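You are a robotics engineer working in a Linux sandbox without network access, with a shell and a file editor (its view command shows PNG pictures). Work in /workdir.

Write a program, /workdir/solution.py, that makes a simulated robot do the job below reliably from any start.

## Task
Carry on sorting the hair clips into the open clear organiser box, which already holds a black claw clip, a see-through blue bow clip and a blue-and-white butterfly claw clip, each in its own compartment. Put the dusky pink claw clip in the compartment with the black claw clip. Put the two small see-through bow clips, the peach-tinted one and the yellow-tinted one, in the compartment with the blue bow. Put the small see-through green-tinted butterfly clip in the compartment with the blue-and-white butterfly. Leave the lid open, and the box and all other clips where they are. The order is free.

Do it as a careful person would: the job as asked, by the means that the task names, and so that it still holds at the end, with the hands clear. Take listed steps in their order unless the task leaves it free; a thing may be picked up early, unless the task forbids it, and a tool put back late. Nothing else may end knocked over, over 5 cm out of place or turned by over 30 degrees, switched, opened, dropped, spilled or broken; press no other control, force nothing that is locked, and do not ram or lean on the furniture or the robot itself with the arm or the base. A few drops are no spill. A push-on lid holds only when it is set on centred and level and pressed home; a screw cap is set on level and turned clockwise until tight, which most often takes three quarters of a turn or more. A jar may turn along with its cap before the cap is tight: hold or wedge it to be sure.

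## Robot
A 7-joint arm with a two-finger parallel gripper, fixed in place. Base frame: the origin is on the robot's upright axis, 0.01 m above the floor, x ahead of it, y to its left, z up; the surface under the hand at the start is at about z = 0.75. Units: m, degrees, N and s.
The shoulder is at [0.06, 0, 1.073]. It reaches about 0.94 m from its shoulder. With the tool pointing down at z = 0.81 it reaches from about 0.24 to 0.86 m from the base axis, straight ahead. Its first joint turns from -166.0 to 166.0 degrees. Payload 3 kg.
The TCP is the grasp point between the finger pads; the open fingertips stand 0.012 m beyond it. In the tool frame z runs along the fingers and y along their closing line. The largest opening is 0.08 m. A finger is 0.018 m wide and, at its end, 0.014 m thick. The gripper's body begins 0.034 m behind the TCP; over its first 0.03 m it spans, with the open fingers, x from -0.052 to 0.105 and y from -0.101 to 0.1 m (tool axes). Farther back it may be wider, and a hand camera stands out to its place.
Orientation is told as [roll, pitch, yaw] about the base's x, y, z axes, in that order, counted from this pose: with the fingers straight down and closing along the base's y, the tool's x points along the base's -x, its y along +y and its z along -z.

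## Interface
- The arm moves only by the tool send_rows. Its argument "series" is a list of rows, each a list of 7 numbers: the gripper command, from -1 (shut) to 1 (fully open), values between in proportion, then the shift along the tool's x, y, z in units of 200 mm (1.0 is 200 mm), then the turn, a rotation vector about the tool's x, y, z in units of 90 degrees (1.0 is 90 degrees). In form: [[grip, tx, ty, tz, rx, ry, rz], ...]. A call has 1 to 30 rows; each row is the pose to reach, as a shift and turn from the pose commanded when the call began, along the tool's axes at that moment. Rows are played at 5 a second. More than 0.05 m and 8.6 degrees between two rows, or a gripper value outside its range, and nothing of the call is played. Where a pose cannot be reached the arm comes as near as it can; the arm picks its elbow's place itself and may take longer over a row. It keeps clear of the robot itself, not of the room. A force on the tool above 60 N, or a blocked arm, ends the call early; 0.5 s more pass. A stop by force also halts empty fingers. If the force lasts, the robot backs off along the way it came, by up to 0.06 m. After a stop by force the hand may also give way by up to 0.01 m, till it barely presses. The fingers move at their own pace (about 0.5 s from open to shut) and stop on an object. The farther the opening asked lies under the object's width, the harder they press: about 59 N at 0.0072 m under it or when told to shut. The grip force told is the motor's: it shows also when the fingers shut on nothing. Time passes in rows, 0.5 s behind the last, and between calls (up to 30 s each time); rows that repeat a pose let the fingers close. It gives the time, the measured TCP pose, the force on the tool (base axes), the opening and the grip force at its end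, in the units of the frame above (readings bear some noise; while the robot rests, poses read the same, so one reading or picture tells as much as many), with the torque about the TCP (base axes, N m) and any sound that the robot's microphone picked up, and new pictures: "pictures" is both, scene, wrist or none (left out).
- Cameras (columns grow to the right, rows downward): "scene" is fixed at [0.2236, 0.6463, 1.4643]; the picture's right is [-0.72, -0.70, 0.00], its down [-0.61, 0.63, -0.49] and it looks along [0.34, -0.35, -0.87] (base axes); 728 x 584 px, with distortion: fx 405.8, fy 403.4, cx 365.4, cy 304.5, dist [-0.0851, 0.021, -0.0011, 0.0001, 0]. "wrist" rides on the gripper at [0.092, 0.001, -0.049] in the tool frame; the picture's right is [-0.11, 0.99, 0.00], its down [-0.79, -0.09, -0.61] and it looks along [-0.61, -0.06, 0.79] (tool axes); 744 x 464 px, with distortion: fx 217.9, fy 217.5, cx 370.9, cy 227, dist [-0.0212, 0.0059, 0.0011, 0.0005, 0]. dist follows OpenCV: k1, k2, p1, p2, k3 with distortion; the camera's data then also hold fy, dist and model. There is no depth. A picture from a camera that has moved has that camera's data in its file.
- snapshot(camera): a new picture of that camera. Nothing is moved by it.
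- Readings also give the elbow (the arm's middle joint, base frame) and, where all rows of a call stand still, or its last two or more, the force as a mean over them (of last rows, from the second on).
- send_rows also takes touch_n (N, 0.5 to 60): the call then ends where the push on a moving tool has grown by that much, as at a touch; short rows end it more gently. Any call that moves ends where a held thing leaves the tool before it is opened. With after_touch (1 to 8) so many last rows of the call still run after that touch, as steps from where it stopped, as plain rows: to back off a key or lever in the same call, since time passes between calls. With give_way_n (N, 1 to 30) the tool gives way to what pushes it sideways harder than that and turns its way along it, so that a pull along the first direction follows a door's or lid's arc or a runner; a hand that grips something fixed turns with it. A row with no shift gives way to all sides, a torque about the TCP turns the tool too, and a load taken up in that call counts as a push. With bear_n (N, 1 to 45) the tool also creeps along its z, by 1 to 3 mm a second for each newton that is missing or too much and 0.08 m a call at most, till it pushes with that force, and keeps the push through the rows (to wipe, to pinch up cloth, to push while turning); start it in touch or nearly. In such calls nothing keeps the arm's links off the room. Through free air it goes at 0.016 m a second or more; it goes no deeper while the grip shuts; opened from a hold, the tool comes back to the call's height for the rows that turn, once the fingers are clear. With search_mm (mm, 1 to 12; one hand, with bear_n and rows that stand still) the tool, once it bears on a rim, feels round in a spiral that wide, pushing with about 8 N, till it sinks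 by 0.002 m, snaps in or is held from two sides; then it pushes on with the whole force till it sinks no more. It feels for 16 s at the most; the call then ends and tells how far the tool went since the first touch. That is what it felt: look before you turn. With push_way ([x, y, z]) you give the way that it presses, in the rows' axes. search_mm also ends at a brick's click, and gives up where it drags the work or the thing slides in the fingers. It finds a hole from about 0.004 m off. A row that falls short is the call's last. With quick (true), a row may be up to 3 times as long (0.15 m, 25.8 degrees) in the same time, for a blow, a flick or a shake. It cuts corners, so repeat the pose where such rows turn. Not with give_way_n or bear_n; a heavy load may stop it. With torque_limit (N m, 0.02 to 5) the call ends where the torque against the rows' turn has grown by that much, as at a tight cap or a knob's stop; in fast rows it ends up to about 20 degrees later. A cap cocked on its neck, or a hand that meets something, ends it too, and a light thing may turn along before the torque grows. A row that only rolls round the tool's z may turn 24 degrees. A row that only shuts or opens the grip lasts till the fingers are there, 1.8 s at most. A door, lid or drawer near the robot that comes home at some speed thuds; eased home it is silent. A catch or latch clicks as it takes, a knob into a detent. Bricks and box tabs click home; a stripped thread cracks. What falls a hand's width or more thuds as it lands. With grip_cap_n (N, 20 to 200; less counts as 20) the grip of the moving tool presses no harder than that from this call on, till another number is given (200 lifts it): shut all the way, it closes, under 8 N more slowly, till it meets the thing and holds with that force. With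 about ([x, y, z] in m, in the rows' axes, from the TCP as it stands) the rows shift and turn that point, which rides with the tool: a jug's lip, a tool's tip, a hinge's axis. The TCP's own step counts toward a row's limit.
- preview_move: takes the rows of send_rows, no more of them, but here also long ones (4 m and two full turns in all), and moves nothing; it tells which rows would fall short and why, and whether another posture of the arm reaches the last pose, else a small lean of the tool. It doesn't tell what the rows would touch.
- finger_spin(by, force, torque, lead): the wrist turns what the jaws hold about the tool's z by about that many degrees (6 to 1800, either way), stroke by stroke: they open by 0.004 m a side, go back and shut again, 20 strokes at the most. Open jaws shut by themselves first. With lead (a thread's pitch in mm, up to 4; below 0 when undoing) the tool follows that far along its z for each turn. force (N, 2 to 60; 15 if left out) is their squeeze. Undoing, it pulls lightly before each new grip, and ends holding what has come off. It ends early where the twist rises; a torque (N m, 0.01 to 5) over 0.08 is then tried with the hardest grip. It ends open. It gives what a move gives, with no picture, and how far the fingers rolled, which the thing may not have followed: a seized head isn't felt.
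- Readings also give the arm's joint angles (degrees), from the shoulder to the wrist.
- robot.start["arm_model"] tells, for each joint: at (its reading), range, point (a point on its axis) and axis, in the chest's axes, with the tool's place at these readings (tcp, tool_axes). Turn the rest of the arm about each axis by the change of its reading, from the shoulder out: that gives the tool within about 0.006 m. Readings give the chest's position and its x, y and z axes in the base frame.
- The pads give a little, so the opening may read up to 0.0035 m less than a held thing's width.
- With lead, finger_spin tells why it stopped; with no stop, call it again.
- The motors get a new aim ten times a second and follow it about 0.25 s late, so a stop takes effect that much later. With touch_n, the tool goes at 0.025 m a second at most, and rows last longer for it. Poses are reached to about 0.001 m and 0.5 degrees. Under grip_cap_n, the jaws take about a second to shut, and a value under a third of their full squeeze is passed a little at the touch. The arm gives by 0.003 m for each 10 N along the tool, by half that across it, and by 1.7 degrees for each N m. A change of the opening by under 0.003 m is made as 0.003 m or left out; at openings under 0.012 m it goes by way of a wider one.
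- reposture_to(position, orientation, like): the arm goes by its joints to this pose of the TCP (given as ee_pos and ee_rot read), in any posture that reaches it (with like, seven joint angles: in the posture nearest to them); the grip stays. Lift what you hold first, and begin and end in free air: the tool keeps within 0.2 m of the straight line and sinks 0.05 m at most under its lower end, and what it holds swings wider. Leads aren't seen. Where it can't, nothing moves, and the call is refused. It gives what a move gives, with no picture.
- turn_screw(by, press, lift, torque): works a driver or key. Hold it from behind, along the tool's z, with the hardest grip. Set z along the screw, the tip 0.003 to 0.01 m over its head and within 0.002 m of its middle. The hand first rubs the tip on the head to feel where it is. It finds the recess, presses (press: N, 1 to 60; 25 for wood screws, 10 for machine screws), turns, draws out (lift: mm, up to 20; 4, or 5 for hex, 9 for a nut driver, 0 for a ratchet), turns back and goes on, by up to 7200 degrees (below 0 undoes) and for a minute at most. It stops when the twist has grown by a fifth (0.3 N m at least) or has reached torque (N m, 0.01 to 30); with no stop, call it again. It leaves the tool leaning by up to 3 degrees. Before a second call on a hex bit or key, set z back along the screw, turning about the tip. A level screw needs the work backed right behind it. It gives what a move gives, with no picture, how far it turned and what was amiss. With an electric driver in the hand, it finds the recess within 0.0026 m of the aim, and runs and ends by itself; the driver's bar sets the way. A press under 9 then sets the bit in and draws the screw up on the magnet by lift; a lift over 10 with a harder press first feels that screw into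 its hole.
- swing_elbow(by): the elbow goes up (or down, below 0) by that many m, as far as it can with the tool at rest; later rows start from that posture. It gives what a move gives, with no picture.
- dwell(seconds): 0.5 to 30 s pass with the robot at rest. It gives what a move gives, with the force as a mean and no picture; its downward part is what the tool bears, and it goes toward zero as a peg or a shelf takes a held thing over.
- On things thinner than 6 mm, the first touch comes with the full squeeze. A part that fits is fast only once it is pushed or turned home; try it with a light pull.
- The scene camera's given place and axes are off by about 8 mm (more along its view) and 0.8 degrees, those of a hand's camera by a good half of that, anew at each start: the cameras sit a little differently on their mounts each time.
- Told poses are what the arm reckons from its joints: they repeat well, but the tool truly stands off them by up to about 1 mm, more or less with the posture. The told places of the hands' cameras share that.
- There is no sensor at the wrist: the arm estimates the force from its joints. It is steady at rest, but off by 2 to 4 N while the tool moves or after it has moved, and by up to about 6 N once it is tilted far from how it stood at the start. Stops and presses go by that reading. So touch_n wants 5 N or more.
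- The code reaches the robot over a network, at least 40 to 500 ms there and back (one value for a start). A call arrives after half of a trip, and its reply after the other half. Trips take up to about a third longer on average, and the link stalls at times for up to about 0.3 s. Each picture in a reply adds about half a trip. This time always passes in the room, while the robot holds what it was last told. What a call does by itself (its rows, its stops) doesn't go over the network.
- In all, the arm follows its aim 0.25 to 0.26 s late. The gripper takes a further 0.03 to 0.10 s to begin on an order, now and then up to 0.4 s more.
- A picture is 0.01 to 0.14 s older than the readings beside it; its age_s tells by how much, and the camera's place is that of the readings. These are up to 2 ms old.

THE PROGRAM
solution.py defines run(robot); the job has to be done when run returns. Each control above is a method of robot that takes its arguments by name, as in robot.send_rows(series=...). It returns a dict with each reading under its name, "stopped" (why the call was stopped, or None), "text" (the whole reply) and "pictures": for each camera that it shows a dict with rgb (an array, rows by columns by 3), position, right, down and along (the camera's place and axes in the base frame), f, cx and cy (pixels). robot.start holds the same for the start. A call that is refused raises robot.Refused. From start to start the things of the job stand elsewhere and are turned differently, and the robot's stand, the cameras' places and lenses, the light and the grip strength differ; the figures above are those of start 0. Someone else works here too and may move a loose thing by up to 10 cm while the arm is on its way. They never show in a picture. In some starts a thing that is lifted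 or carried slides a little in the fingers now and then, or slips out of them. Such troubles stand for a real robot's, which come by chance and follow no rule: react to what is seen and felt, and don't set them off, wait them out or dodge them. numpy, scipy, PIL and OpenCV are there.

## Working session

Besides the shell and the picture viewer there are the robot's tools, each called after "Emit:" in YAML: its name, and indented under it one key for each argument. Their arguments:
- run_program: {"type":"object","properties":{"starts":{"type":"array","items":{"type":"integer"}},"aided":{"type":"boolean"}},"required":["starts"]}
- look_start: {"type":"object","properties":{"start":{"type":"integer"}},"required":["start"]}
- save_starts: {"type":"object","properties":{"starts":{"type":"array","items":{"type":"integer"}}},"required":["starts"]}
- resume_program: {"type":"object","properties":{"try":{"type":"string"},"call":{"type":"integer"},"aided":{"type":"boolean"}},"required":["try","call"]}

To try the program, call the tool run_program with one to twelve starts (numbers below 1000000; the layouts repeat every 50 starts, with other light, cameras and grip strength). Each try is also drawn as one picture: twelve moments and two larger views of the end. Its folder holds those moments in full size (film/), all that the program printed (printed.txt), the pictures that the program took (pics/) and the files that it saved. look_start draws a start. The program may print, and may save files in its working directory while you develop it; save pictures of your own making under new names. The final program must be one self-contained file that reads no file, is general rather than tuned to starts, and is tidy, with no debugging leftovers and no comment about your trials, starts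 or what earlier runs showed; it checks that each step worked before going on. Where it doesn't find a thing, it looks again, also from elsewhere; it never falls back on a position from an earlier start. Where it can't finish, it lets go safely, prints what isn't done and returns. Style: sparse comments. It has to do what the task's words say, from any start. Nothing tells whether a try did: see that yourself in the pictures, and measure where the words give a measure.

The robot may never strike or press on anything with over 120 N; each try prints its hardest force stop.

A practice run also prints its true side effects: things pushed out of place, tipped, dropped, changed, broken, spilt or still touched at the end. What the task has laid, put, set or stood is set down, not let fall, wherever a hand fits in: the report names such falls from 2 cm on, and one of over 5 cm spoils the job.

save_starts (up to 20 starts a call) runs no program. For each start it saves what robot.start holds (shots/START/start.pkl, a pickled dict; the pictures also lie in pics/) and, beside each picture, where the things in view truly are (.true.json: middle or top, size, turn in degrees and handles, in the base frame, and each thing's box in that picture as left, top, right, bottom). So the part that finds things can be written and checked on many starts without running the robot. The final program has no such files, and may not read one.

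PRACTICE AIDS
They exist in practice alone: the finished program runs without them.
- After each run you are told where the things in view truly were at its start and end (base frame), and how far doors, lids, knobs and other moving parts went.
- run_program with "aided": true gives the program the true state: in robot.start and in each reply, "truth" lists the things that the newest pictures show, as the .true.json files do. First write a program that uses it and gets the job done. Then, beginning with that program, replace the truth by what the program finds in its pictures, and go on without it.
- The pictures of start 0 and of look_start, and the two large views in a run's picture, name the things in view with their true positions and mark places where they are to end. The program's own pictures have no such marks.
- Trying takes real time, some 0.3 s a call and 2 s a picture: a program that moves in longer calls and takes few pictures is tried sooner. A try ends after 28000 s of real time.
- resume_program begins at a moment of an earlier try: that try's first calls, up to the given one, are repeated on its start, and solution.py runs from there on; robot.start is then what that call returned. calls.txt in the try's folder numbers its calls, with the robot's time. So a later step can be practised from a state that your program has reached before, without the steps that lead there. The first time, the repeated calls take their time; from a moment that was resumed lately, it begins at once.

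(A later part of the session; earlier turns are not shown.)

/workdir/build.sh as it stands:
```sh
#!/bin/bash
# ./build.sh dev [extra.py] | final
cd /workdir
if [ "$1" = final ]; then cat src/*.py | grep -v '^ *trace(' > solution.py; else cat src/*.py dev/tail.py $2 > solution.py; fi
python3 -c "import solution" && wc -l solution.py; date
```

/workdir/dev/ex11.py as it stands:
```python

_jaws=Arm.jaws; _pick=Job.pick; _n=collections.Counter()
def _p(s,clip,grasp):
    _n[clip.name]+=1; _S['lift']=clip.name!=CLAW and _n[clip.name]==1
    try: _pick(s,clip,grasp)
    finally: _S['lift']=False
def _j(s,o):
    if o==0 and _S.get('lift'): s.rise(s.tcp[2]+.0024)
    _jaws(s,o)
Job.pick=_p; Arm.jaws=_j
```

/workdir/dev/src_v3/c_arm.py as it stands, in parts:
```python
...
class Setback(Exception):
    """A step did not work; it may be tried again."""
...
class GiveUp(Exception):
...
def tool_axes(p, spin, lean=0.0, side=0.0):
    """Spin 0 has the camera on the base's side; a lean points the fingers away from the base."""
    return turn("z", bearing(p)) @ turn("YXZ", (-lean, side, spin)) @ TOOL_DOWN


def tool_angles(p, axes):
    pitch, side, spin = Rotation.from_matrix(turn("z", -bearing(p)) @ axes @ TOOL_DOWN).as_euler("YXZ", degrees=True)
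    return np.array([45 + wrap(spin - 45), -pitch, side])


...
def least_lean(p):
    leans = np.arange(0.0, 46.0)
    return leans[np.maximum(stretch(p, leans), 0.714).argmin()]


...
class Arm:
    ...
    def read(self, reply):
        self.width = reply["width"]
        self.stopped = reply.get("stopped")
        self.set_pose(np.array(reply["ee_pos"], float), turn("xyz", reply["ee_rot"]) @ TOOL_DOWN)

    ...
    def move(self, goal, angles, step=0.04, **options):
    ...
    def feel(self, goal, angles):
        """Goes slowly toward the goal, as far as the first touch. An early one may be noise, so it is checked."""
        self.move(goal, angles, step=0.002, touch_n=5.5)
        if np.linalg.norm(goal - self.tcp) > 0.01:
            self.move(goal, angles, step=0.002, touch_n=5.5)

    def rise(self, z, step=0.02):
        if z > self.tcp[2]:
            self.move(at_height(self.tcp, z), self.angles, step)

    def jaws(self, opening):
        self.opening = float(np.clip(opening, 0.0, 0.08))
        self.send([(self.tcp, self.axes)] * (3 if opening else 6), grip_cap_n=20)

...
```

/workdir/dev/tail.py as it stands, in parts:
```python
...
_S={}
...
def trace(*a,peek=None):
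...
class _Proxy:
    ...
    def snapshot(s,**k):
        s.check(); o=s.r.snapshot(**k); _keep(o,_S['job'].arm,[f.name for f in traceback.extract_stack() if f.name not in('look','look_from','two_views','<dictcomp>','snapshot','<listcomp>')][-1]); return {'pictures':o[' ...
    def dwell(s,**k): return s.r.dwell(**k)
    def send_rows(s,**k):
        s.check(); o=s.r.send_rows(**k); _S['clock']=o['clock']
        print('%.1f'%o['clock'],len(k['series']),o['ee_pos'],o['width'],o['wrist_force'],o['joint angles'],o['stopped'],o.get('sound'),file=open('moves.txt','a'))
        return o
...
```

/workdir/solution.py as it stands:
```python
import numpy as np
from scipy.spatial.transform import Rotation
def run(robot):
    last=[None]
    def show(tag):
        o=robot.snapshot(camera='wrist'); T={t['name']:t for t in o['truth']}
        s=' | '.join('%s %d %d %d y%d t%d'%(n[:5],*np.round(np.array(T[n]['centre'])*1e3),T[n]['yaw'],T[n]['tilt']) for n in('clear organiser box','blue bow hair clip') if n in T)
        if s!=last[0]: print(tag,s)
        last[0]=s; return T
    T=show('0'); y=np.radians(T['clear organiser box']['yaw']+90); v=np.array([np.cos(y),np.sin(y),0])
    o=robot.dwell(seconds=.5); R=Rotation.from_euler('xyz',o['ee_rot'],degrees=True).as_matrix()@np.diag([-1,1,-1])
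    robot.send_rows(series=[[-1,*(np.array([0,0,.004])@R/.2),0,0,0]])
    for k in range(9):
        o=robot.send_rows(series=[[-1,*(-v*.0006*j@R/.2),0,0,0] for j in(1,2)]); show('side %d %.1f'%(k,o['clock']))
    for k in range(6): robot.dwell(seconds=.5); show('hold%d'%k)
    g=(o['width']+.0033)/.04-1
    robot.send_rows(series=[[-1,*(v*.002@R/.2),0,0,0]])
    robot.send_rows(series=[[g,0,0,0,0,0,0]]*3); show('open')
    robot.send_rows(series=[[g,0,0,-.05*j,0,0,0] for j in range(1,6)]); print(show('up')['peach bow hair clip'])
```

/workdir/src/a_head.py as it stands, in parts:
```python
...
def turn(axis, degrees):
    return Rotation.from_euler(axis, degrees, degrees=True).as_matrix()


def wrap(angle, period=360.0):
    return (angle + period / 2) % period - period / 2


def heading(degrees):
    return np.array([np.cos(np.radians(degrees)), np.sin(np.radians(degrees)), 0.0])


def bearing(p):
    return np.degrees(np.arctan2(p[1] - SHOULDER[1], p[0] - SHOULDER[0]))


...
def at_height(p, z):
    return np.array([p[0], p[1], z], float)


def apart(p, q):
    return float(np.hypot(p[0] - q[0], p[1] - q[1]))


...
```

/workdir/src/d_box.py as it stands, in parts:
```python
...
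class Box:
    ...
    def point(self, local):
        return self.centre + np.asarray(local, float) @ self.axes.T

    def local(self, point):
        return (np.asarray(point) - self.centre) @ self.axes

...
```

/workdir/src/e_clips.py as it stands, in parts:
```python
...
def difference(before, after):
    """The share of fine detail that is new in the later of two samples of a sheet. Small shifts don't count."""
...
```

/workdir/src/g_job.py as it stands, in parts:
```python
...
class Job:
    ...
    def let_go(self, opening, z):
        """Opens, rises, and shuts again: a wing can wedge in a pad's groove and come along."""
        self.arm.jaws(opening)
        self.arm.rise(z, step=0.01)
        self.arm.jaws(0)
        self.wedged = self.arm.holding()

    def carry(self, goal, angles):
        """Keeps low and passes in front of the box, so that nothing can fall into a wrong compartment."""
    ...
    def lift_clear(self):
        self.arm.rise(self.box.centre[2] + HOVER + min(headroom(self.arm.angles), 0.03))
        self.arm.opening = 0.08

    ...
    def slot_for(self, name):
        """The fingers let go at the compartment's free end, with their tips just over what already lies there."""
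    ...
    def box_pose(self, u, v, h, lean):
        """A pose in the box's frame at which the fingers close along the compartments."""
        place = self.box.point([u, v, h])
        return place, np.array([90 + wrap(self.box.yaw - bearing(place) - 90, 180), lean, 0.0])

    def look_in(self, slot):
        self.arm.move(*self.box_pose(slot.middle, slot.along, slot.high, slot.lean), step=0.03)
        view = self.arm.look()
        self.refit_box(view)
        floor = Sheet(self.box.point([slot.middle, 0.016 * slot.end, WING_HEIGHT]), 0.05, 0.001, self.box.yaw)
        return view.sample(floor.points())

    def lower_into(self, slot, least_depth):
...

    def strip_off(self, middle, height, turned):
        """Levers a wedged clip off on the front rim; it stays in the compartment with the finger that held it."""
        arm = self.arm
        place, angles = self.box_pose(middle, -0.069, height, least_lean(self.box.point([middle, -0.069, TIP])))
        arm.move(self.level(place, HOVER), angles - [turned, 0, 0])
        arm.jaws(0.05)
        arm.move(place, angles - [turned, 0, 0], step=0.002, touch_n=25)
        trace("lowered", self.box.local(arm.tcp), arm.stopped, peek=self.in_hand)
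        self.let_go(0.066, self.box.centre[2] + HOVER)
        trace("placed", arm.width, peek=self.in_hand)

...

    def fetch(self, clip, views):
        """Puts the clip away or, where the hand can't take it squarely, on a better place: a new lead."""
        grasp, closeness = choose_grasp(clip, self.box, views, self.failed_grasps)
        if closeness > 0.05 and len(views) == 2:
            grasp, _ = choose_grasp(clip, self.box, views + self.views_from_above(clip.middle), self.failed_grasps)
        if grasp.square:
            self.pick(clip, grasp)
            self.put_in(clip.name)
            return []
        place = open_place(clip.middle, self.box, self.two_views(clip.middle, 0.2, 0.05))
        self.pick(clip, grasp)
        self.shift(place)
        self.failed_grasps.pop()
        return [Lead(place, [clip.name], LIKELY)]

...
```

```bash
cd /workdir && cat > dev/ex13.py <<'EOF'

def run(robot):
    _S.update(log=[],robot=robot,aided=False); end=time.time()+1500
    arm=Arm(robot); arm.calls_left=2000; T={}
    def see(cam='wrist'):
        o=robot.snapshot(camera=cam); now={t['name'].replace(' hair clip',''):t for t in o['truth']}; T.update(now); return now
    T.update({t['name'].replace(' hair clip',''):t for t in robot.start['truth']})
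    desk=T[CLAW]['centre'][2]-.0062; out=open('exp.txt','w'); rng=np.random.default_rng(int(desk*1e4))
    def pick(n,dyaw,dx,h,tilt):
        t=T[n]; arm.opening=.047; c=at_height(t['centre'],desk+TIP)+dx*heading(t['yaw']); a=np.array([45+wrap(t['yaw']+dyaw-bearing(c)-45,180),0,0.])
        a=tool_angles(c,tool_axes(c,*a)@turn('x',tilt)); c=c-.006*at_height(tool_axes(c,*a)[:,2],0)
        if apart(c,arm.tcp)>.02: arm.rise(desk+.09); arm.move(c+.08*UP,a)
        else: arm.move(c+.03*UP,a)
        arm.move(c+.015*UP,a,step=.02); arm.feel(c-.005*UP,a); z=arm.tcp[2]; arm.rise(z+h); arm.jaws(0); return a,z
    def stuck(n):
        q=see().get(n); return bool(q and abs((q['centre']-arm.tcp)@arm.axes[:,2])<.014)
    def inbox(n,u,gap):
        arm.jaws(0); arm.rise(desk+.1); see(); b=T['organiser box third compartment']; box=Box(at_height(b['top']+.01875*heading(b['yaw']),desk),b['yaw'])
        def pose(v,h,s=0):
            p=box.point([u,v,h]); return p,np.array([90+wrap(box.yaw-bearing(p)-90,180)+s,0,0.])
        v=-.0497+gap-.028
        arm.move(*pose(v,.1)); see(); b=T['organiser box third compartment']; box=Box(at_height(b['top']+.01875*heading(b['yaw']),desk),b['yaw'])
        arm.jaws(.056)
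        if not stuck(n): print('LOST',file=out,flush=True); return
        s=0 if box.local(T[n]['centre'])[1]>v else -180
        arm.move(*pose(v,.075,s)); b0=box.local(T['clear organiser box']['centre'])[1]
        def rep(tag):
            see(); q=T[n]; L=box.local(q['centre'])*1e3; db=(box.local(T['clear organiser box']['centre'])[1]-b0)*1e3
            print(tag,'%.0f,%.0f t%d'%(L[1],L[2],q['tilt']),'box%.0f'%db if abs(db)>1.2 else '',end='|',file=out,flush=True); return L[2]>.024*1e3
        print('\nGAP',gap,end=' ',file=out); on=True
        for h in (.06,.054,.05,.046,.042,.036):
            if on: arm.move(*pose(v,h,s),step=.002,touch_n=25); on=rep('h%.0f'%((arm.tcp[2]-desk)*1e3))
        for dv in (-.003,-.006,.004):
            if on: arm.move(*pose(v+dv,.036,s),step=.002,touch_n=25); on=rep('v%.0f'%(dv*1e3))
        arm.rise(desk+.09,step=.005); return rep('up')
    for n,u,gap in zip((BUTTERFLY,*BOWS),MIDDLES[[5,1,3]],rng.permutation([.009,.012,.015])):
        V=[(90+rng.integers(-14,15),0,round(rng.uniform(0,.001),4),rng.choice([-1,1])*rng.integers(4,11)) for k in range(12)]+[(0,0,h,0) for h in (.0022,.0026,.002,.003)]
        for k,v in enumerate(V):
            if time.time()>end: return
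            try:
                see(); t0=T[n]['tilt']; a,z=pick(n,*v); w=arm.width; p=arm.tcp
                if w<.01: arm.jaws(.05); arm.rise(desk+.15); continue
                arm.rise(p[2]+.002); robot.dwell(seconds=2); arm.jaws(w+.004); arm.rise(p[2]+.018)
                if stuck(n):
                    robot.dwell(seconds=3)
                    if stuck(n): print('\n'+n[:3],k,*v,'t%d'%t0,w,end='',file=out,flush=True)
                    else: continue
                    if inbox(n,u,gap): return
                    break
            except Setback as e: print('\nsetback',e,file=out,flush=True); break
EOF
./build.sh dev dev/ex13.py
```

```text
1277 solution.py
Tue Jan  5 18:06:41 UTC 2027
```

Emit:
run_program:
  starts: [203,210,115,104]
  aided: true

```text
start 203: the program ran to its end; ended at 551 s after 353 calls; force stops 0; side effects: clip blue tipped; clip peach was dropped, not set down; clip green was dropped, not set down; clip yellow was dropped, not set down; peach bow hair clip was let fall 8 cm into its place; green butterfly hair clip was let fall 7 cm into its place; picture: runs/030_start203/film.png
truly, at the start (base frame, m): pink claw hair clip middle [0.678, 0.3, 0.761], turned -27.0 degrees; organiser box first compartment top [0.748, 0.238, 0.757], turned -92.0 degrees; peach bow hair clip middle [0.616, 0.243, 0.761], turned -9.0 degrees; organiser box third compartment top [0.746, 0.163, 0.757], turned -92.0 degrees; green butterfly hair clip middle [0.459, 0.206, 0.761], turned 113.0 degrees; organiser box fifth compartment top [0.743, 0.088, 0.757], turned -92.0 degrees; yellow bow hair clip middle [0.493, 0.276, 0.761], turned 133.0 degrees; pink bear hair clip middle [0.551, 0.099, 0.762], turned -87.0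 degrees; black flat hair clip jaw middle [0.606, 0.143, 0.76], turned to -0.0 degrees (shut 0.0, open 26.0); blue star hair clip middle [0.584, 0.107, 0.761], turned -97.0 degrees; cream spotted bow hair clip middle [0.526, 0.067, 0.763], turned 0.0 degrees; cream spotted bow hair clip jaw middle [0.522, 0.068, 0.757], turned to -0.0 degrees (shut 0.0, open 24.0); blue star hair clip jaw middle [0.584, 0.107, 0.755], turned to -0.0 degrees (shut 0.0, open 24.0); black flat hair clip middle [0.611, 0.137, 0.756], turned -52.0 degrees; pink claw hair clip jaw middle [0.679, 0.303, 0.774], turned to -0.0 degrees (shut 0.0, open 52.0); long pale pink hair clip middle [0.572, 0.08, 0.761], turned 3.0 degrees
truly, at the end (base frame, m): pink claw hair clip middle [0.678, 0.3, 0.761], turned -27.0 degrees; organiser box first compartment top [0.755, 0.241, 0.757], turned -93.0 degrees; peach bow hair clip middle [0.645, 0.242, 0.761], turned 175.0 degrees; organiser box third compartment top [0.752, 0.166, 0.757], turned -93.0 degrees; green butterfly hair clip middle [0.62, 0.076, 0.761], turned 65.0 degrees; organiser box fifth compartment top [0.749, 0.091, 0.757], turned -93.0 degrees; yellow bow hair clip middle [0.675, 0.111, 0.759], turned 121.0 degrees; yellow bow hair clip jaw middle [0.675, 0.112, 0.765], turned to -0.0 degrees (shut 0.0, open 24.0); frosted flat hair clip jaw middle [0.64, 0.137, 0.76], turned to -0.0 degrees (shut 0.0, open 26.0); frosted flat hair clip middle [0.64, 0.129, 0.756], turned -87.0 degrees; clear organiser box middle [0.748, 0.147, 0.782], turned -93.0 degrees; blue butterfly claw hair clip jaw middle [0.764, 0.09, 0.781], turned to -0.0 degrees (shut 0.0, open 52.0); black flat hair clip jaw middle [0.606, 0.143, 0.76], turned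 to -0.0 degrees (shut 0.0, open 26.0); black flat hair clip middle [0.61, 0.137, 0.756], turned -53.0 degrees; green butterfly hair clip jaw middle [0.624, 0.074, 0.757], turned to -0.0 degrees (shut 0.0, open 24.0); blue butterfly claw hair clip middle [0.763, 0.089, 0.767], turned -112.0 degrees
truly, parts that move: black flat hair clip jaw turns from 0 (shut) to 26 (open) degrees: -0 at the start, -0 to -0 on the way, -0 at the end; cream spotted bow hair clip jaw turns from 0 (shut) to 24 (open) degrees: -0 at the start, -0 to -0 on the way, -0 at the end; blue star hair clip jaw turns from 0 (shut) to 24 (open) degrees: -0 at the start, -0 to -0 on the way, -0 at the end; pink claw hair clip jaw turns from 0 (shut) to 52 (open) degrees: -0 at the start, -0 to -0 on the way, -0 at the end; long pale pink hair clip jaw turns from 0 (shut) to 24 (open) degrees: -0 at the start, -0 to -0 on the way, -0 at the end; green butterfly hair clip jaw turns from 0 (shut) to 24 (open) degrees: -0 at the start, -0 to -0 on the way, -0 at the end; yellow bow hair clip jaw turns from 0 (shut) to 24 (open) degrees: -0 at the start, -0 to -0 on the way, -0 at the end; pink bear hair clip jaw turns from 0 (shut) to 24 (open) degrees: -0 at the start, -0 to -0 on the way, -0 at the end

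start 210: the program ran to its end; ended at 616 s after 429 calls; force stops 0; side effects: clip peach was dropped, not set down; peach bow hair clip was let fall 8 cm into its place; picture: runs/030_start210/film.png
truly, at the start (base frame, m): pink claw hair clip middle [0.659, 0.388, 0.764], turned -21.0 degrees; organiser box first compartment top [0.734, 0.274, 0.761], turned -82.0 degrees; peach bow hair clip middle [0.556, 0.377, 0.765], turned 114.0 degrees; organiser box third compartment top [0.745, 0.2, 0.761], turned -82.0 degrees; green butterfly hair clip middle [0.576, 0.557, 0.765], turned 37.0 degrees; organiser box fifth compartment top [0.756, 0.126, 0.761], turned -82.0 degrees; yellow bow hair clip middle [0.487, 0.436, 0.765], turned -61.0 degrees; silver bow hair clip middle [0.474, 0.113, 0.765], turned -40.0 degrees; cream spotted bow hair clip middle [0.525, 0.156, 0.767], turned -3.0 degrees; pink bear hair clip middle [0.552, 0.187, 0.766], turned -90.0 degrees; long pale pink hair clip middle [0.572, 0.167, 0.764], turned 0.0 degrees; pink flat hair clip jaw middle [0.594, 0.088, 0.77], turned to -0.0 degrees (shut 0.0, open 26.0); pink flat hair clip middle [0.587, 0.088, 0.764], turned -179.0 degrees; white plush rabbit middle [0.572, -0.007, 0.775]; blue flat hair clip middle [0.587, 0.077, 0.759], turned -157.0 degrees; blue flat hair clip jaw middle [0.594, 0.08, 0.764], turned to -0.0 degrees (shut 0.0, open 26.0)
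truly, at the end (base frame, m): pink claw hair clip middle [0.659, 0.388, 0.764], turned -21.0 degrees; organiser box first compartment top [0.736, 0.275, 0.761], turned -81.0 degrees; peach bow hair clip middle [0.617, 0.275, 0.766], turned 157.0 degrees; organiser box third compartment top [0.747, 0.201, 0.761], turned -81.0 degrees; green butterfly hair clip middle [0.585, 0.552, 0.764], turned -86.0 degrees; organiser box fifth compartment top [0.758, 0.126, 0.761], turned -81.0 degrees; yellow bow hair clip middle [0.704, 0.157, 0.816], turned 101.0 degrees; yellow bow hair clip jaw middle [0.699, 0.156, 0.813], turned to -0.0 degrees (shut 0.0, open 24.0); clear organiser box middle [0.747, 0.182, 0.786], turned -81.0 degrees; frosted flat hair clip jaw middle [0.639, 0.179, 0.764], turned to -0.0 degrees (shut 0.0, open 26.0); frosted flat hair clip middle [0.636, 0.172, 0.759], turned -111.0 degrees; blue butterfly claw hair clip jaw middle [0.773, 0.128, 0.785], turned to -0.0 degrees (shut 0.0, open 52.0); lilac flower hair clip middle [0.601, 0.165, 0.771], turned 11.0 degrees; blue butterfly claw hair clip middle [0.773, 0.128, 0.771], turned -101.0 degrees; blue bow hair clip middle [0.765, 0.205, 0.774], turned -90.0 degrees; lilac flower hair clip jaw middle [0.601, 0.165, 0.765], turned to -0.0 degrees (shut 0.0, open 24.0)
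truly, parts that move: pink flat hair clip jaw turns from 0 (shut) to 26 (open) degrees: -0 at the start, -0 to -0 on the way, -0 at the end; blue flat hair clip jaw turns from 0 (shut) to 26 (open) degrees: -0 at the start, -0 to -0 on the way, -0 at the end; pink claw hair clip jaw turns from 0 (shut) to 52 (open) degrees: -0 at the start, -0 to -0 on the way, -0 at the end; black claw hair clip jaw turns from 0 (shut) to 52 (open) degrees: -0 at the start, -0 to -0 on the way, -0 at the end; black flat hair clip jaw turns from 0 (shut) to 26 (open) degrees: -0 at the start, -0 to -0 on the way, -0 at the end; green butterfly hair clip jaw turns from 0 (shut) to 24 (open) degrees: -0 at the start, -0 to -0 on the way, -0 at the end; clear shell hair clip jaw turns from 0 (shut) to 24 (open) degrees: -0 at the start, -0 to -0 on the way, -0 at the end; yellow bow hair clip jaw turns from 0 (shut) to 24 (open) degrees: -0 at the start, -0 to -0 on the way, -0 at the end

start 115: the program ran to its end; ended at 189 s after 105 calls; force stops 0; side effects: clip yellow was dropped, not set down; yellow bow hair clip was let fall 5 cm into its place; picture: runs/030_start115/film.png
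truly, at the start (base frame, m): pink claw hair clip middle [0.454, -0.602, 0.775], turned -114.0 degrees; organiser box first compartment top [0.317, -0.707, 0.772], turned -173.0 degrees; peach bow hair clip middle [0.579, -0.553, 0.775], turned -44.0 degrees; organiser box third compartment top [0.243, -0.715, 0.772], turned -173.0 degrees; green butterfly hair clip middle [0.374, -0.441, 0.775], turned 102.0 degrees; organiser box fifth compartment top [0.168, -0.724, 0.772], turned -173.0 degrees; yellow bow hair clip middle [0.077, -0.45, 0.775], turned -133.0 degrees; white plush rabbit middle [0.023, -0.561, 0.785]; silver bow hair clip middle [0.136, -0.51, 0.776], turned -164.0 degrees; cream spotted bow hair clip middle [0.18, -0.494, 0.778], turned -85.0 degrees; pink flat hair clip jaw middle [0.132, -0.569, 0.78], turned to -0.0 degrees (shut 0.0, open 26.0); pink flat hair clip middle [0.129, -0.563, 0.775], turned 111.0 degrees; blue flat hair clip middle [0.119, -0.567, 0.77], turned 133.0 degrees; blue flat hair clip jaw middle [0.124, -0.573, 0.774], turned to -0.0 degrees (shut 0.0, open 26.0); pink plush hair clip jaw middle [0.048, -0.65, 0.802], turned to -0.0 degrees (shut 0.0, open 24.0); pink plush hair clip middle [0.049, -0.654, 0.798], turned -82.0 degrees
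truly, at the end (base frame, m): pink claw hair clip middle [0.454, -0.602, 0.775], turned -114.0 degrees; organiser box first compartment top [0.317, -0.707, 0.772], turned -173.0 degrees; peach bow hair clip middle [0.587, -0.561, 0.775], turned -52.0 degrees; organiser box third compartment top [0.243, -0.715, 0.772], turned -173.0 degrees; green butterfly hair clip middle [0.328, -0.509, 0.775], turned 91.0 degrees; yellow bow hair clip middle [0.189, -0.596, 0.773], turned 62.0 degrees; yellow bow hair clip jaw middle [0.19, -0.595, 0.779], turned to -0.0 degrees (shut 0.0, open 24.0); clear organiser box middle [0.224, -0.714, 0.796], turned -173.0 degrees; blue butterfly claw hair clip jaw middle [0.169, -0.739, 0.795], turned to -0.0 degrees (shut 0.0, open 52.0); lilac flower hair clip middle [0.198, -0.568, 0.782], turned -72.0 degrees; frosted flat hair clip middle [0.244, -0.599, 0.77], turned -158.0 degrees; frosted flat hair clip jaw middle [0.252, -0.596, 0.774], turned to -0.0 degrees (shut 0.0, open 26.0); lilac flower hair clip jaw middle [0.198, -0.567, 0.776], turned to -0.0 degrees (shut 0.0, open 24.0); blue butterfly claw hair clip middle [0.169, -0.739, 0.782], turned 169.0 degrees; blue bow hair clip middle [0.245, -0.733, 0.78], turned -176.0 degrees; black flat hair clip middle [0.242, -0.568, 0.776], turned -123.0 degrees
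truly, parts that move: pink flat hair clip jaw turns from 0 (shut) to 26 (open) degrees: -0 at the start, -0 to -0 on the way, -0 at the end; blue flat hair clip jaw turns from 0 (shut) to 26 (open) degrees: -0 at the start, -0 to -0 on the way, -0 at the end; pink plush hair clip jaw turns from 0 (shut) to 24 (open) degrees: -0 at the start, -0 to -0 on the way, -0 at the end; black flat hair clip jaw turns from 0 (shut) to 26 (open) degrees: -0 at the start, -0 to -0 on the way, -0 at the end; pink claw hair clip jaw turns from 0 (shut) to 52 (open) degrees: -0 at the start, -0 to -0 on the way, -0 at the end; frosted flat hair clip jaw turns from 0 (shut) to 26 (open) degrees: -0 at the start, -0 to -0 on the way, -0 at the end; clear shell hair clip jaw turns from 0 (shut) to 24 (open) degrees: -0 at the start, -0 to -0 on the way, -0 at the end; blue star hair clip jaw turns from 0 (shut) to 24 (open) degrees: -0 at the start, -0 to -0 on the way, -0 at the end

start 104: the program ran to its end; ended at 568 s after 359 calls; force stops 0; side effects: clip yellow is still touched; clip peach was dropped, not set down; peach bow hair clip was let fall 5 cm into its place; picture: runs/030_start104/film.png
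truly, at the start (base frame, m): pink claw hair clip middle [0.731, 0.358, 0.758], turned -31.0 degrees; organiser box first compartment top [0.76, 0.234, 0.755], turned -80.0 degrees; peach bow hair clip middle [0.647, 0.336, 0.759], turned 176.0 degrees; organiser box third compartment top [0.773, 0.16, 0.755], turned -80.0 degrees; green butterfly hair clip middle [0.738, 0.488, 0.759], turned 5.0 degrees; organiser box fifth compartment top [0.786, 0.086, 0.755], turned -80.0 degrees; yellow bow hair clip middle [0.621, 0.411, 0.759], turned -119.0 degrees; white plush rabbit middle [0.59, -0.041, 0.769]; pink plush hair clip jaw middle [0.682, -0.037, 0.786], turned to -0.0 degrees (shut 0.0, open 24.0); pink plush hair clip middle [0.686, -0.037, 0.782], turned -5.0 degrees; pink flat hair clip jaw middle [0.608, 0.06, 0.764], turned to -0.0 degrees (shut 0.0, open 26.0); blue flat hair clip jaw middle [0.604, 0.053, 0.758], turned to -0.0 degrees (shut 0.0, open 26.0); pink flat hair clip middle [0.602, 0.064, 0.759], turned 148.0 degrees; blue flat hair clip middle [0.596, 0.054, 0.753], turned 170.0 degrees; silver bow hair clip middle [0.526, 0.096, 0.759], turned -68.0 degrees; pink plush middle [0.691, -0.027, 0.765]
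truly, at the end (base frame, m): organiser box fifth compartment top [0.786, 0.086, 0.755], turned -80.0 degrees; yellow bow hair clip middle [0.619, 0.405, 0.761], turned -117.0 degrees; yellow bow hair clip jaw middle [0.621, 0.405, 0.756], turned to -0.0 degrees (shut 0.0, open 24.0); clear shell hair clip jaw middle [0.725, 0.429, 0.753], turned to -0.0 degrees (shut 0.0, open 24.0); clear shell hair clip middle [0.727, 0.426, 0.759], turned -63.0 degrees; cream spotted bow hair clip middle [0.559, 0.126, 0.761], turned -9.0 degrees; clear organiser box middle [0.773, 0.141, 0.78], turned -80.0 degrees; silver bow hair clip middle [0.526, 0.096, 0.759], turned -68.0 degrees; yellow box handle middle [0.855, 0.156, 0.783], turned to 0.3 degrees (shut 0.0, open 90.0); organiser box lid middle [0.879, 0.16, 0.784], turned to 194.0 degrees (shut 0.0, open 194.0); blue butterfly claw hair clip middle [0.801, 0.088, 0.765], turned -98.0 degrees; blue butterfly claw hair clip jaw middle [0.801, 0.089, 0.779], turned to -0.0 degrees (shut 0.0, open 52.0); white tissue middle [0.787, 0.793, 0.753], its own corners [[0.748, 0.881, 0.753], [0.737, 0.712, 0.753], [0.826, 0.706, 0.753], [0.838, 0.875, 0.753]], 100% lying open; tumbler middle [0.672, 0.846, 0.795], turned -137.0 degrees
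truly, parts that move: pink plush hair clip jaw turns from 0 (shut) to 24 (open) degrees: -0 at the start, -0 to -0 on the way, -0 at the end; pink flat hair clip jaw turns from 0 (shut) to 26 (open) degrees: -0 at the start, -0 to -0 on the way, -0 at the end; blue flat hair clip jaw turns from 0 (shut) to 26 (open) degrees: -0 at the start, -0 to -0 on the way, -0 at the end; pink claw hair clip jaw turns from 0 (shut) to 52 (open) degrees: -0 at the start, -0 to -0 on the way, -0 at the end; black claw hair clip jaw turns from 0 (shut) to 52 (open) degrees: -0 at the start, -0 to -0 on the way, -0 at the end; black flat hair clip jaw turns from 0 (shut) to 26 (open) degrees: -0 at the start, -0 to -0 on the way, -0 at the end; yellow bow hair clip jaw turns from 0 (shut) to 24 (open) degrees: -0 at the start, -0 to -0 on the way, -0 at the end; peach bow hair clip jaw turns from 0 (shut) to 24 (open) degrees: -0 at the start, -0 to -0 on the way, -0 at the end
```

```bash
cd /workdir && for d in runs/030_*; do echo; echo "== $d"; cat $d/exp.txt; done
```

```text
== runs/030_start104

pea 5 98 0 0.0001 -5 t0 0.0286LOST

setback the clip has slipped out

== runs/030_start115

setback the clip has slipped out

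setback the clip has slipped out

yel 0 83 0 0.0003 4 t0 0.031LOST

== runs/030_start203

gre 4 91 0 0.0003 -6 t0 0.0307
setback the clip has slipped out

pea 11 78 0 0.0005 4 t0 0.0283LOST

yel 12 0 0 0.0022 0 t44 0.0168LOST

== runs/030_start210

gre 7 91 0 0.0002 4 t0 0.0305LOST

pea 12 0 0 0.0022 0 t44 0.0106LOST

yel 12 0 0 0.0022 0 t0 0.023
GAP 0.012 h60 -49,59 t32 box2|h53 -46,58 t57 box3|h50 -46,58 t57 box3|h46 -46,58 t63 box3|h42 -46,58 t63 box3|h36 -46,58 t63 box3|v-3 -46,58 t61 box3|v-6 -47,58 t45 box3|v4 -47,58 t45 box3|up -47,58 t45 box3|
```

```bash
cd /workdir; grep -E " 14[78]\.[0-9] s" runs/026_start207/calls.txt; cat > dev/ex12.py <<'EOF'
import numpy as np
from scipy.spatial.transform import Rotation
def run(robot):
    last=[None]
    def show(tag):
        o=robot.snapshot(camera='wrist'); T={t['name']:t for t in o['truth']}
        s=' | '.join('%s %d %d %d y%d t%d'%(n[:5],*np.round(np.array(T[n]['centre'])*1e3),T[n]['yaw'],T[n]['tilt']) for n in('clear organiser box','green butterfly hair clip') if n in T)
        if s!=last[0]: print(tag,s)
        last[0]=s; return T
    T=show('0'); y=np.radians(T['clear organiser box']['yaw']+90); v=np.array([np.cos(y),np.sin(y),0])
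    o=robot.dwell(seconds=.5); R=Rotation.from_euler('xyz',o['ee_rot'],degrees=True).as_matrix()@np.diag([-1,1,-1]); g=.05/.04-1
    for k in range(6):
        o=robot.send_rows(series=[[g,*(v*.001*j@R/.2),0,0,0] for j in(1,2)]); show('side %d'%k)
    g=.06/.04-1
    robot.send_rows(series=[[g,0,0,0,0,0,0]]*3); show('open')
    robot.send_rows(series=[[g,0,0,-.05*j,0,0,0] for j in range(1,6)]); show('up')
EOF
cp dev/ex12.py solution.py
```

```text
81 148.0 s send_rows
82 148.2 s snapshot
```

```bash
cd /workdir && cmp solution.py dev/ex12.py && echo "solution.py = replay experiment" && ls runs | tail -3
```

```text
solution.py = replay experiment
030_start115
030_start203
030_start210
```

Emit:
resume_program:
  try: "026_start207"
  call: 82
  aided: true

```text
start 207: the program ran to its end; ended at 162 s after 18 calls; force stops 0; side effects: none; picture: runs/031_start207/film.png
truly, at the start (base frame, m): pink claw hair clip middle [0.622, 0.243, 0.774], turned -24.0 degrees; organiser box first compartment top [0.703, 0.153, 0.771], turned -65.0 degrees; peach bow hair clip middle [0.53, 0.243, 0.774], turned 23.0 degrees; organiser box third compartment top [0.735, 0.085, 0.771], turned -65.0 degrees; green butterfly hair clip middle [0.713, 0.458, 0.774], turned 156.0 degrees; organiser box fifth compartment top [0.766, 0.017, 0.771], turned -65.0 degrees; yellow bow hair clip middle [0.662, 0.365, 0.774], turned -15.0 degrees; cream spotted bow hair clip middle [0.52, -0.015, 0.777], turned 3.0 degrees; pink bear hair clip middle [0.545, 0.018, 0.776], turned -85.0 degrees; cream spotted bow hair clip jaw middle [0.517, -0.014, 0.77], turned to -0.0 degrees (shut 0.0, open 24.0); silver bow hair clip middle [0.509, -0.059, 0.775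], turned -67.0 degrees; long pale pink hair clip middle [0.567, 0.0, 0.774], turned 4.0 degrees; lilac flower hair clip middle [0.596, 0.0, 0.781], turned 15.0 degrees; blue star hair clip middle [0.584, 0.027, 0.775], turned -96.0 degrees; blue star hair clip jaw middle [0.58, 0.027, 0.771], turned to -0.0 degrees (shut 0.0, open 24.0); black flat hair clip jaw middle [0.598, 0.058, 0.773], turned to -0.0 degrees (shut 0.0, open 26.0)
truly, at the end (base frame, m): pink claw hair clip middle [0.622, 0.243, 0.774], turned -24.0 degrees; organiser box first compartment top [0.703, 0.153, 0.771], turned -65.0 degrees; peach bow hair clip middle [0.727, 0.079, 0.777], turned 18.0 degrees; organiser box third compartment top [0.734, 0.084, 0.771], turned -65.0 degrees; green butterfly hair clip middle [0.737, -0.003, 0.784], turned -72.0 degrees; organiser box fifth compartment top [0.766, 0.016, 0.771], turned -65.0 degrees; yellow bow hair clip middle [0.662, 0.365, 0.774], turned -15.0 degrees; blue butterfly claw hair clip jaw middle [0.78, 0.022, 0.794], turned to -0.0 degrees (shut 0.0, open 52.0); blue butterfly claw hair clip middle [0.78, 0.022, 0.781], turned -85.0 degrees; clear organiser box middle [0.739, 0.066, 0.795], turned -65.0 degrees; frosted flat hair clip jaw middle [0.644, -0.008, 0.773], turned to -0.0 degrees (shut 0.0, open 26.0); frosted flat hair clip middle [0.643, -0.016, 0.769], turned -98.0 degrees; blue bow hair clip middle [0.751, 0.093, 0.784], turned -72.0 degrees; lilac flower hair clip middle [0.596, 0.0, 0.781], turned 15.0 degrees; pink flat hair clip jaw middle [0.609, -0.064, 0.78], turned to -0.0 degrees (shut 0.0, open 26.0); lilac flower hair clip jaw middle [0.595, 0.0, 0.775], turned to -0.0 degrees (shut 0.0, open 24.0)
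truly, parts that move: cream spotted bow hair clip jaw turns from 0 (shut) to 24 (open) degrees: -0 at the start, -0 to -0 on the way, -0 at the end; blue star hair clip jaw turns from 0 (shut) to 24 (open) degrees: -0 at the start, -0 to -0 on the way, -0 at the end; black flat hair clip jaw turns from 0 (shut) to 26 (open) degrees: -0 at the start, -0 to -0 on the way, -0 at the end; black claw hair clip jaw turns from 0 (shut) to 52 (open) degrees: -0 at the start, -0 to -0 on the way, -0 at the end; pink claw hair clip jaw turns from 0 (shut) to 52 (open) degrees: -0 at the start, -0 to -0 on the way, -0 at the end; yellow box handle turns from 0 (shut) to 90 (open) degrees: 0.3 at the start, 0.3 to 0.3 on the way, 0.3 at the end; blue butterfly claw hair clip jaw turns from 0 (shut) to 52 (open) degrees: -0 at the start, -0 to -0 on the way, -0 at the end; organiser box lid turns from 0 (shut) to 194 (open) degrees: 194 at the start, 194 to 194 on the way, 194 at the end
0 clear 739 66 795 y-65 t0 | green 730 -4 835 y-2 t118
side 0 clear 739 66 795 y-65 t0 | green 731 -3 834 y0 t121
side 1 clear 739 66 795 y-65 t0 | green 733 -2 834 y1 t121
side 2 clear 739 66 795 y-65 t0 | green 734 -1 834 y1 t121
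side 3 clear 739 66 795 y-65 t0 | green 736 0 834 y1 t121
side 4 clear 739 66 795 y-65 t0 | green 738 0 834 y1 t121
side 5 clear 739 66 795 y-65 t0 | green 740 1 834 y2 t121
open clear 739 66 795 y-65 t0 | green 737 -3 784 y-72 t57
```

```bash
cd /workdir && python3 - <<'EOF'
p='src/g_job.py'; s=open(p).read()
a=s.index('    def strip_off(self'); b=s.index('    def fetch(self, clip, views):')
new='''    def release(self, slot):
        """A clip that clings is noticed while the hand is still low, and a wide opening there mostly frees it."""
        arm, desk, opening = self.arm, self.box.centre[2], self.arm.width + 0.0033
        low = max(arm.tcp[2] - desk + 0.006, 0.048)
        self.let_go(opening, desk + low)
        if self.wedged:
            arm.move(*self.box_pose(slot.middle, 0.0, low, slot.lean), step=0.004)
            self.let_go(0.05, desk + low)
            trace("placed", "wide", arm.width, peek=self.in_hand)
        self.let_go(opening, desk + slot.high)

    def strip_off(self, slot, height, turned):
        """Levers a wedged clip loose on the front rim, takes it down on the inner finger and flicks it off."""
        arm, lean = self.arm, least_lean(self.box.point([slot.middle, -0.061, TIP]))

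        def pose(v, h):
            place, angles = self.box_pose(slot.middle, v, h, lean)
            return place, angles - [turned, 0, 0]

        arm.move(*pose(-0.073, HOVER))
        arm.jaws(0.058)
        for v in (-0.073, -0.061):
            arm.move(*pose(v, height), step=0.002, touch_n=25)
        arm.feel(*pose(-0.061, 0.034))
        trace("lowered", self.box.local(arm.tcp), arm.stopped, peek=self.in_hand)
        arm.jaws(0.07)
        arm.jaws(0.058)
        self.let_go(0.07, self.box.centre[2] + HOVER)
        trace("placed", arm.width, peek=self.in_hand)

    def put_in(self, name):
        arm, slot = self.arm, self.slot_for(name)
        self.carry(*self.box_pose(slot.middle, FRONT, slot.hang + CARRY, slot.lean))
        arm.rise(self.box.centre[2] + slot.high)
        self.box_untouched = False
        before = self.look_in(slot)
        if not self.wedged:
            self.lower_into(slot, 0.02 if name == CLAW else 0.01)
            self.release(slot)
        for height, turned in itertools.product((0.049, 0.044, 0.039), (0, 180)):
            if self.wedged:
                self.look_in(slot)
                self.strip_off(slot, height, turned)
        if self.wedged:
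            raise GiveUp("a clip stays wedged in a pad")
        arm.jaws(0.03)
        change = difference(before, self.look_in(slot))[26:75, 42:59].max()
        trace("placed", name, peek=name)
        trace("change", change)
        self.lift_clear()
        if change < 0.42:
            raise Setback("the clip does not show in its compartment")
        self.left.remove(name)
        self.failed_grasps.clear()

'''
open(p,'w').write(s[:a]+new+s[b:])
EOF
cat dev/ex11.py > dev/ex14.py; cat >> dev/ex14.py <<'EOF'
_go=grasp_options
def grasp_options(clip,box):
    for price,g,sw in _go(clip,box):
        yield price-(60 if clip.name!=CLAW and _n[clip.name]==0 and g.square and g.width<.026 else 0),g,sw
EOF
./build.sh dev dev/ex14.py
```

```text
1257 solution.py
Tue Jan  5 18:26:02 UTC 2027
```

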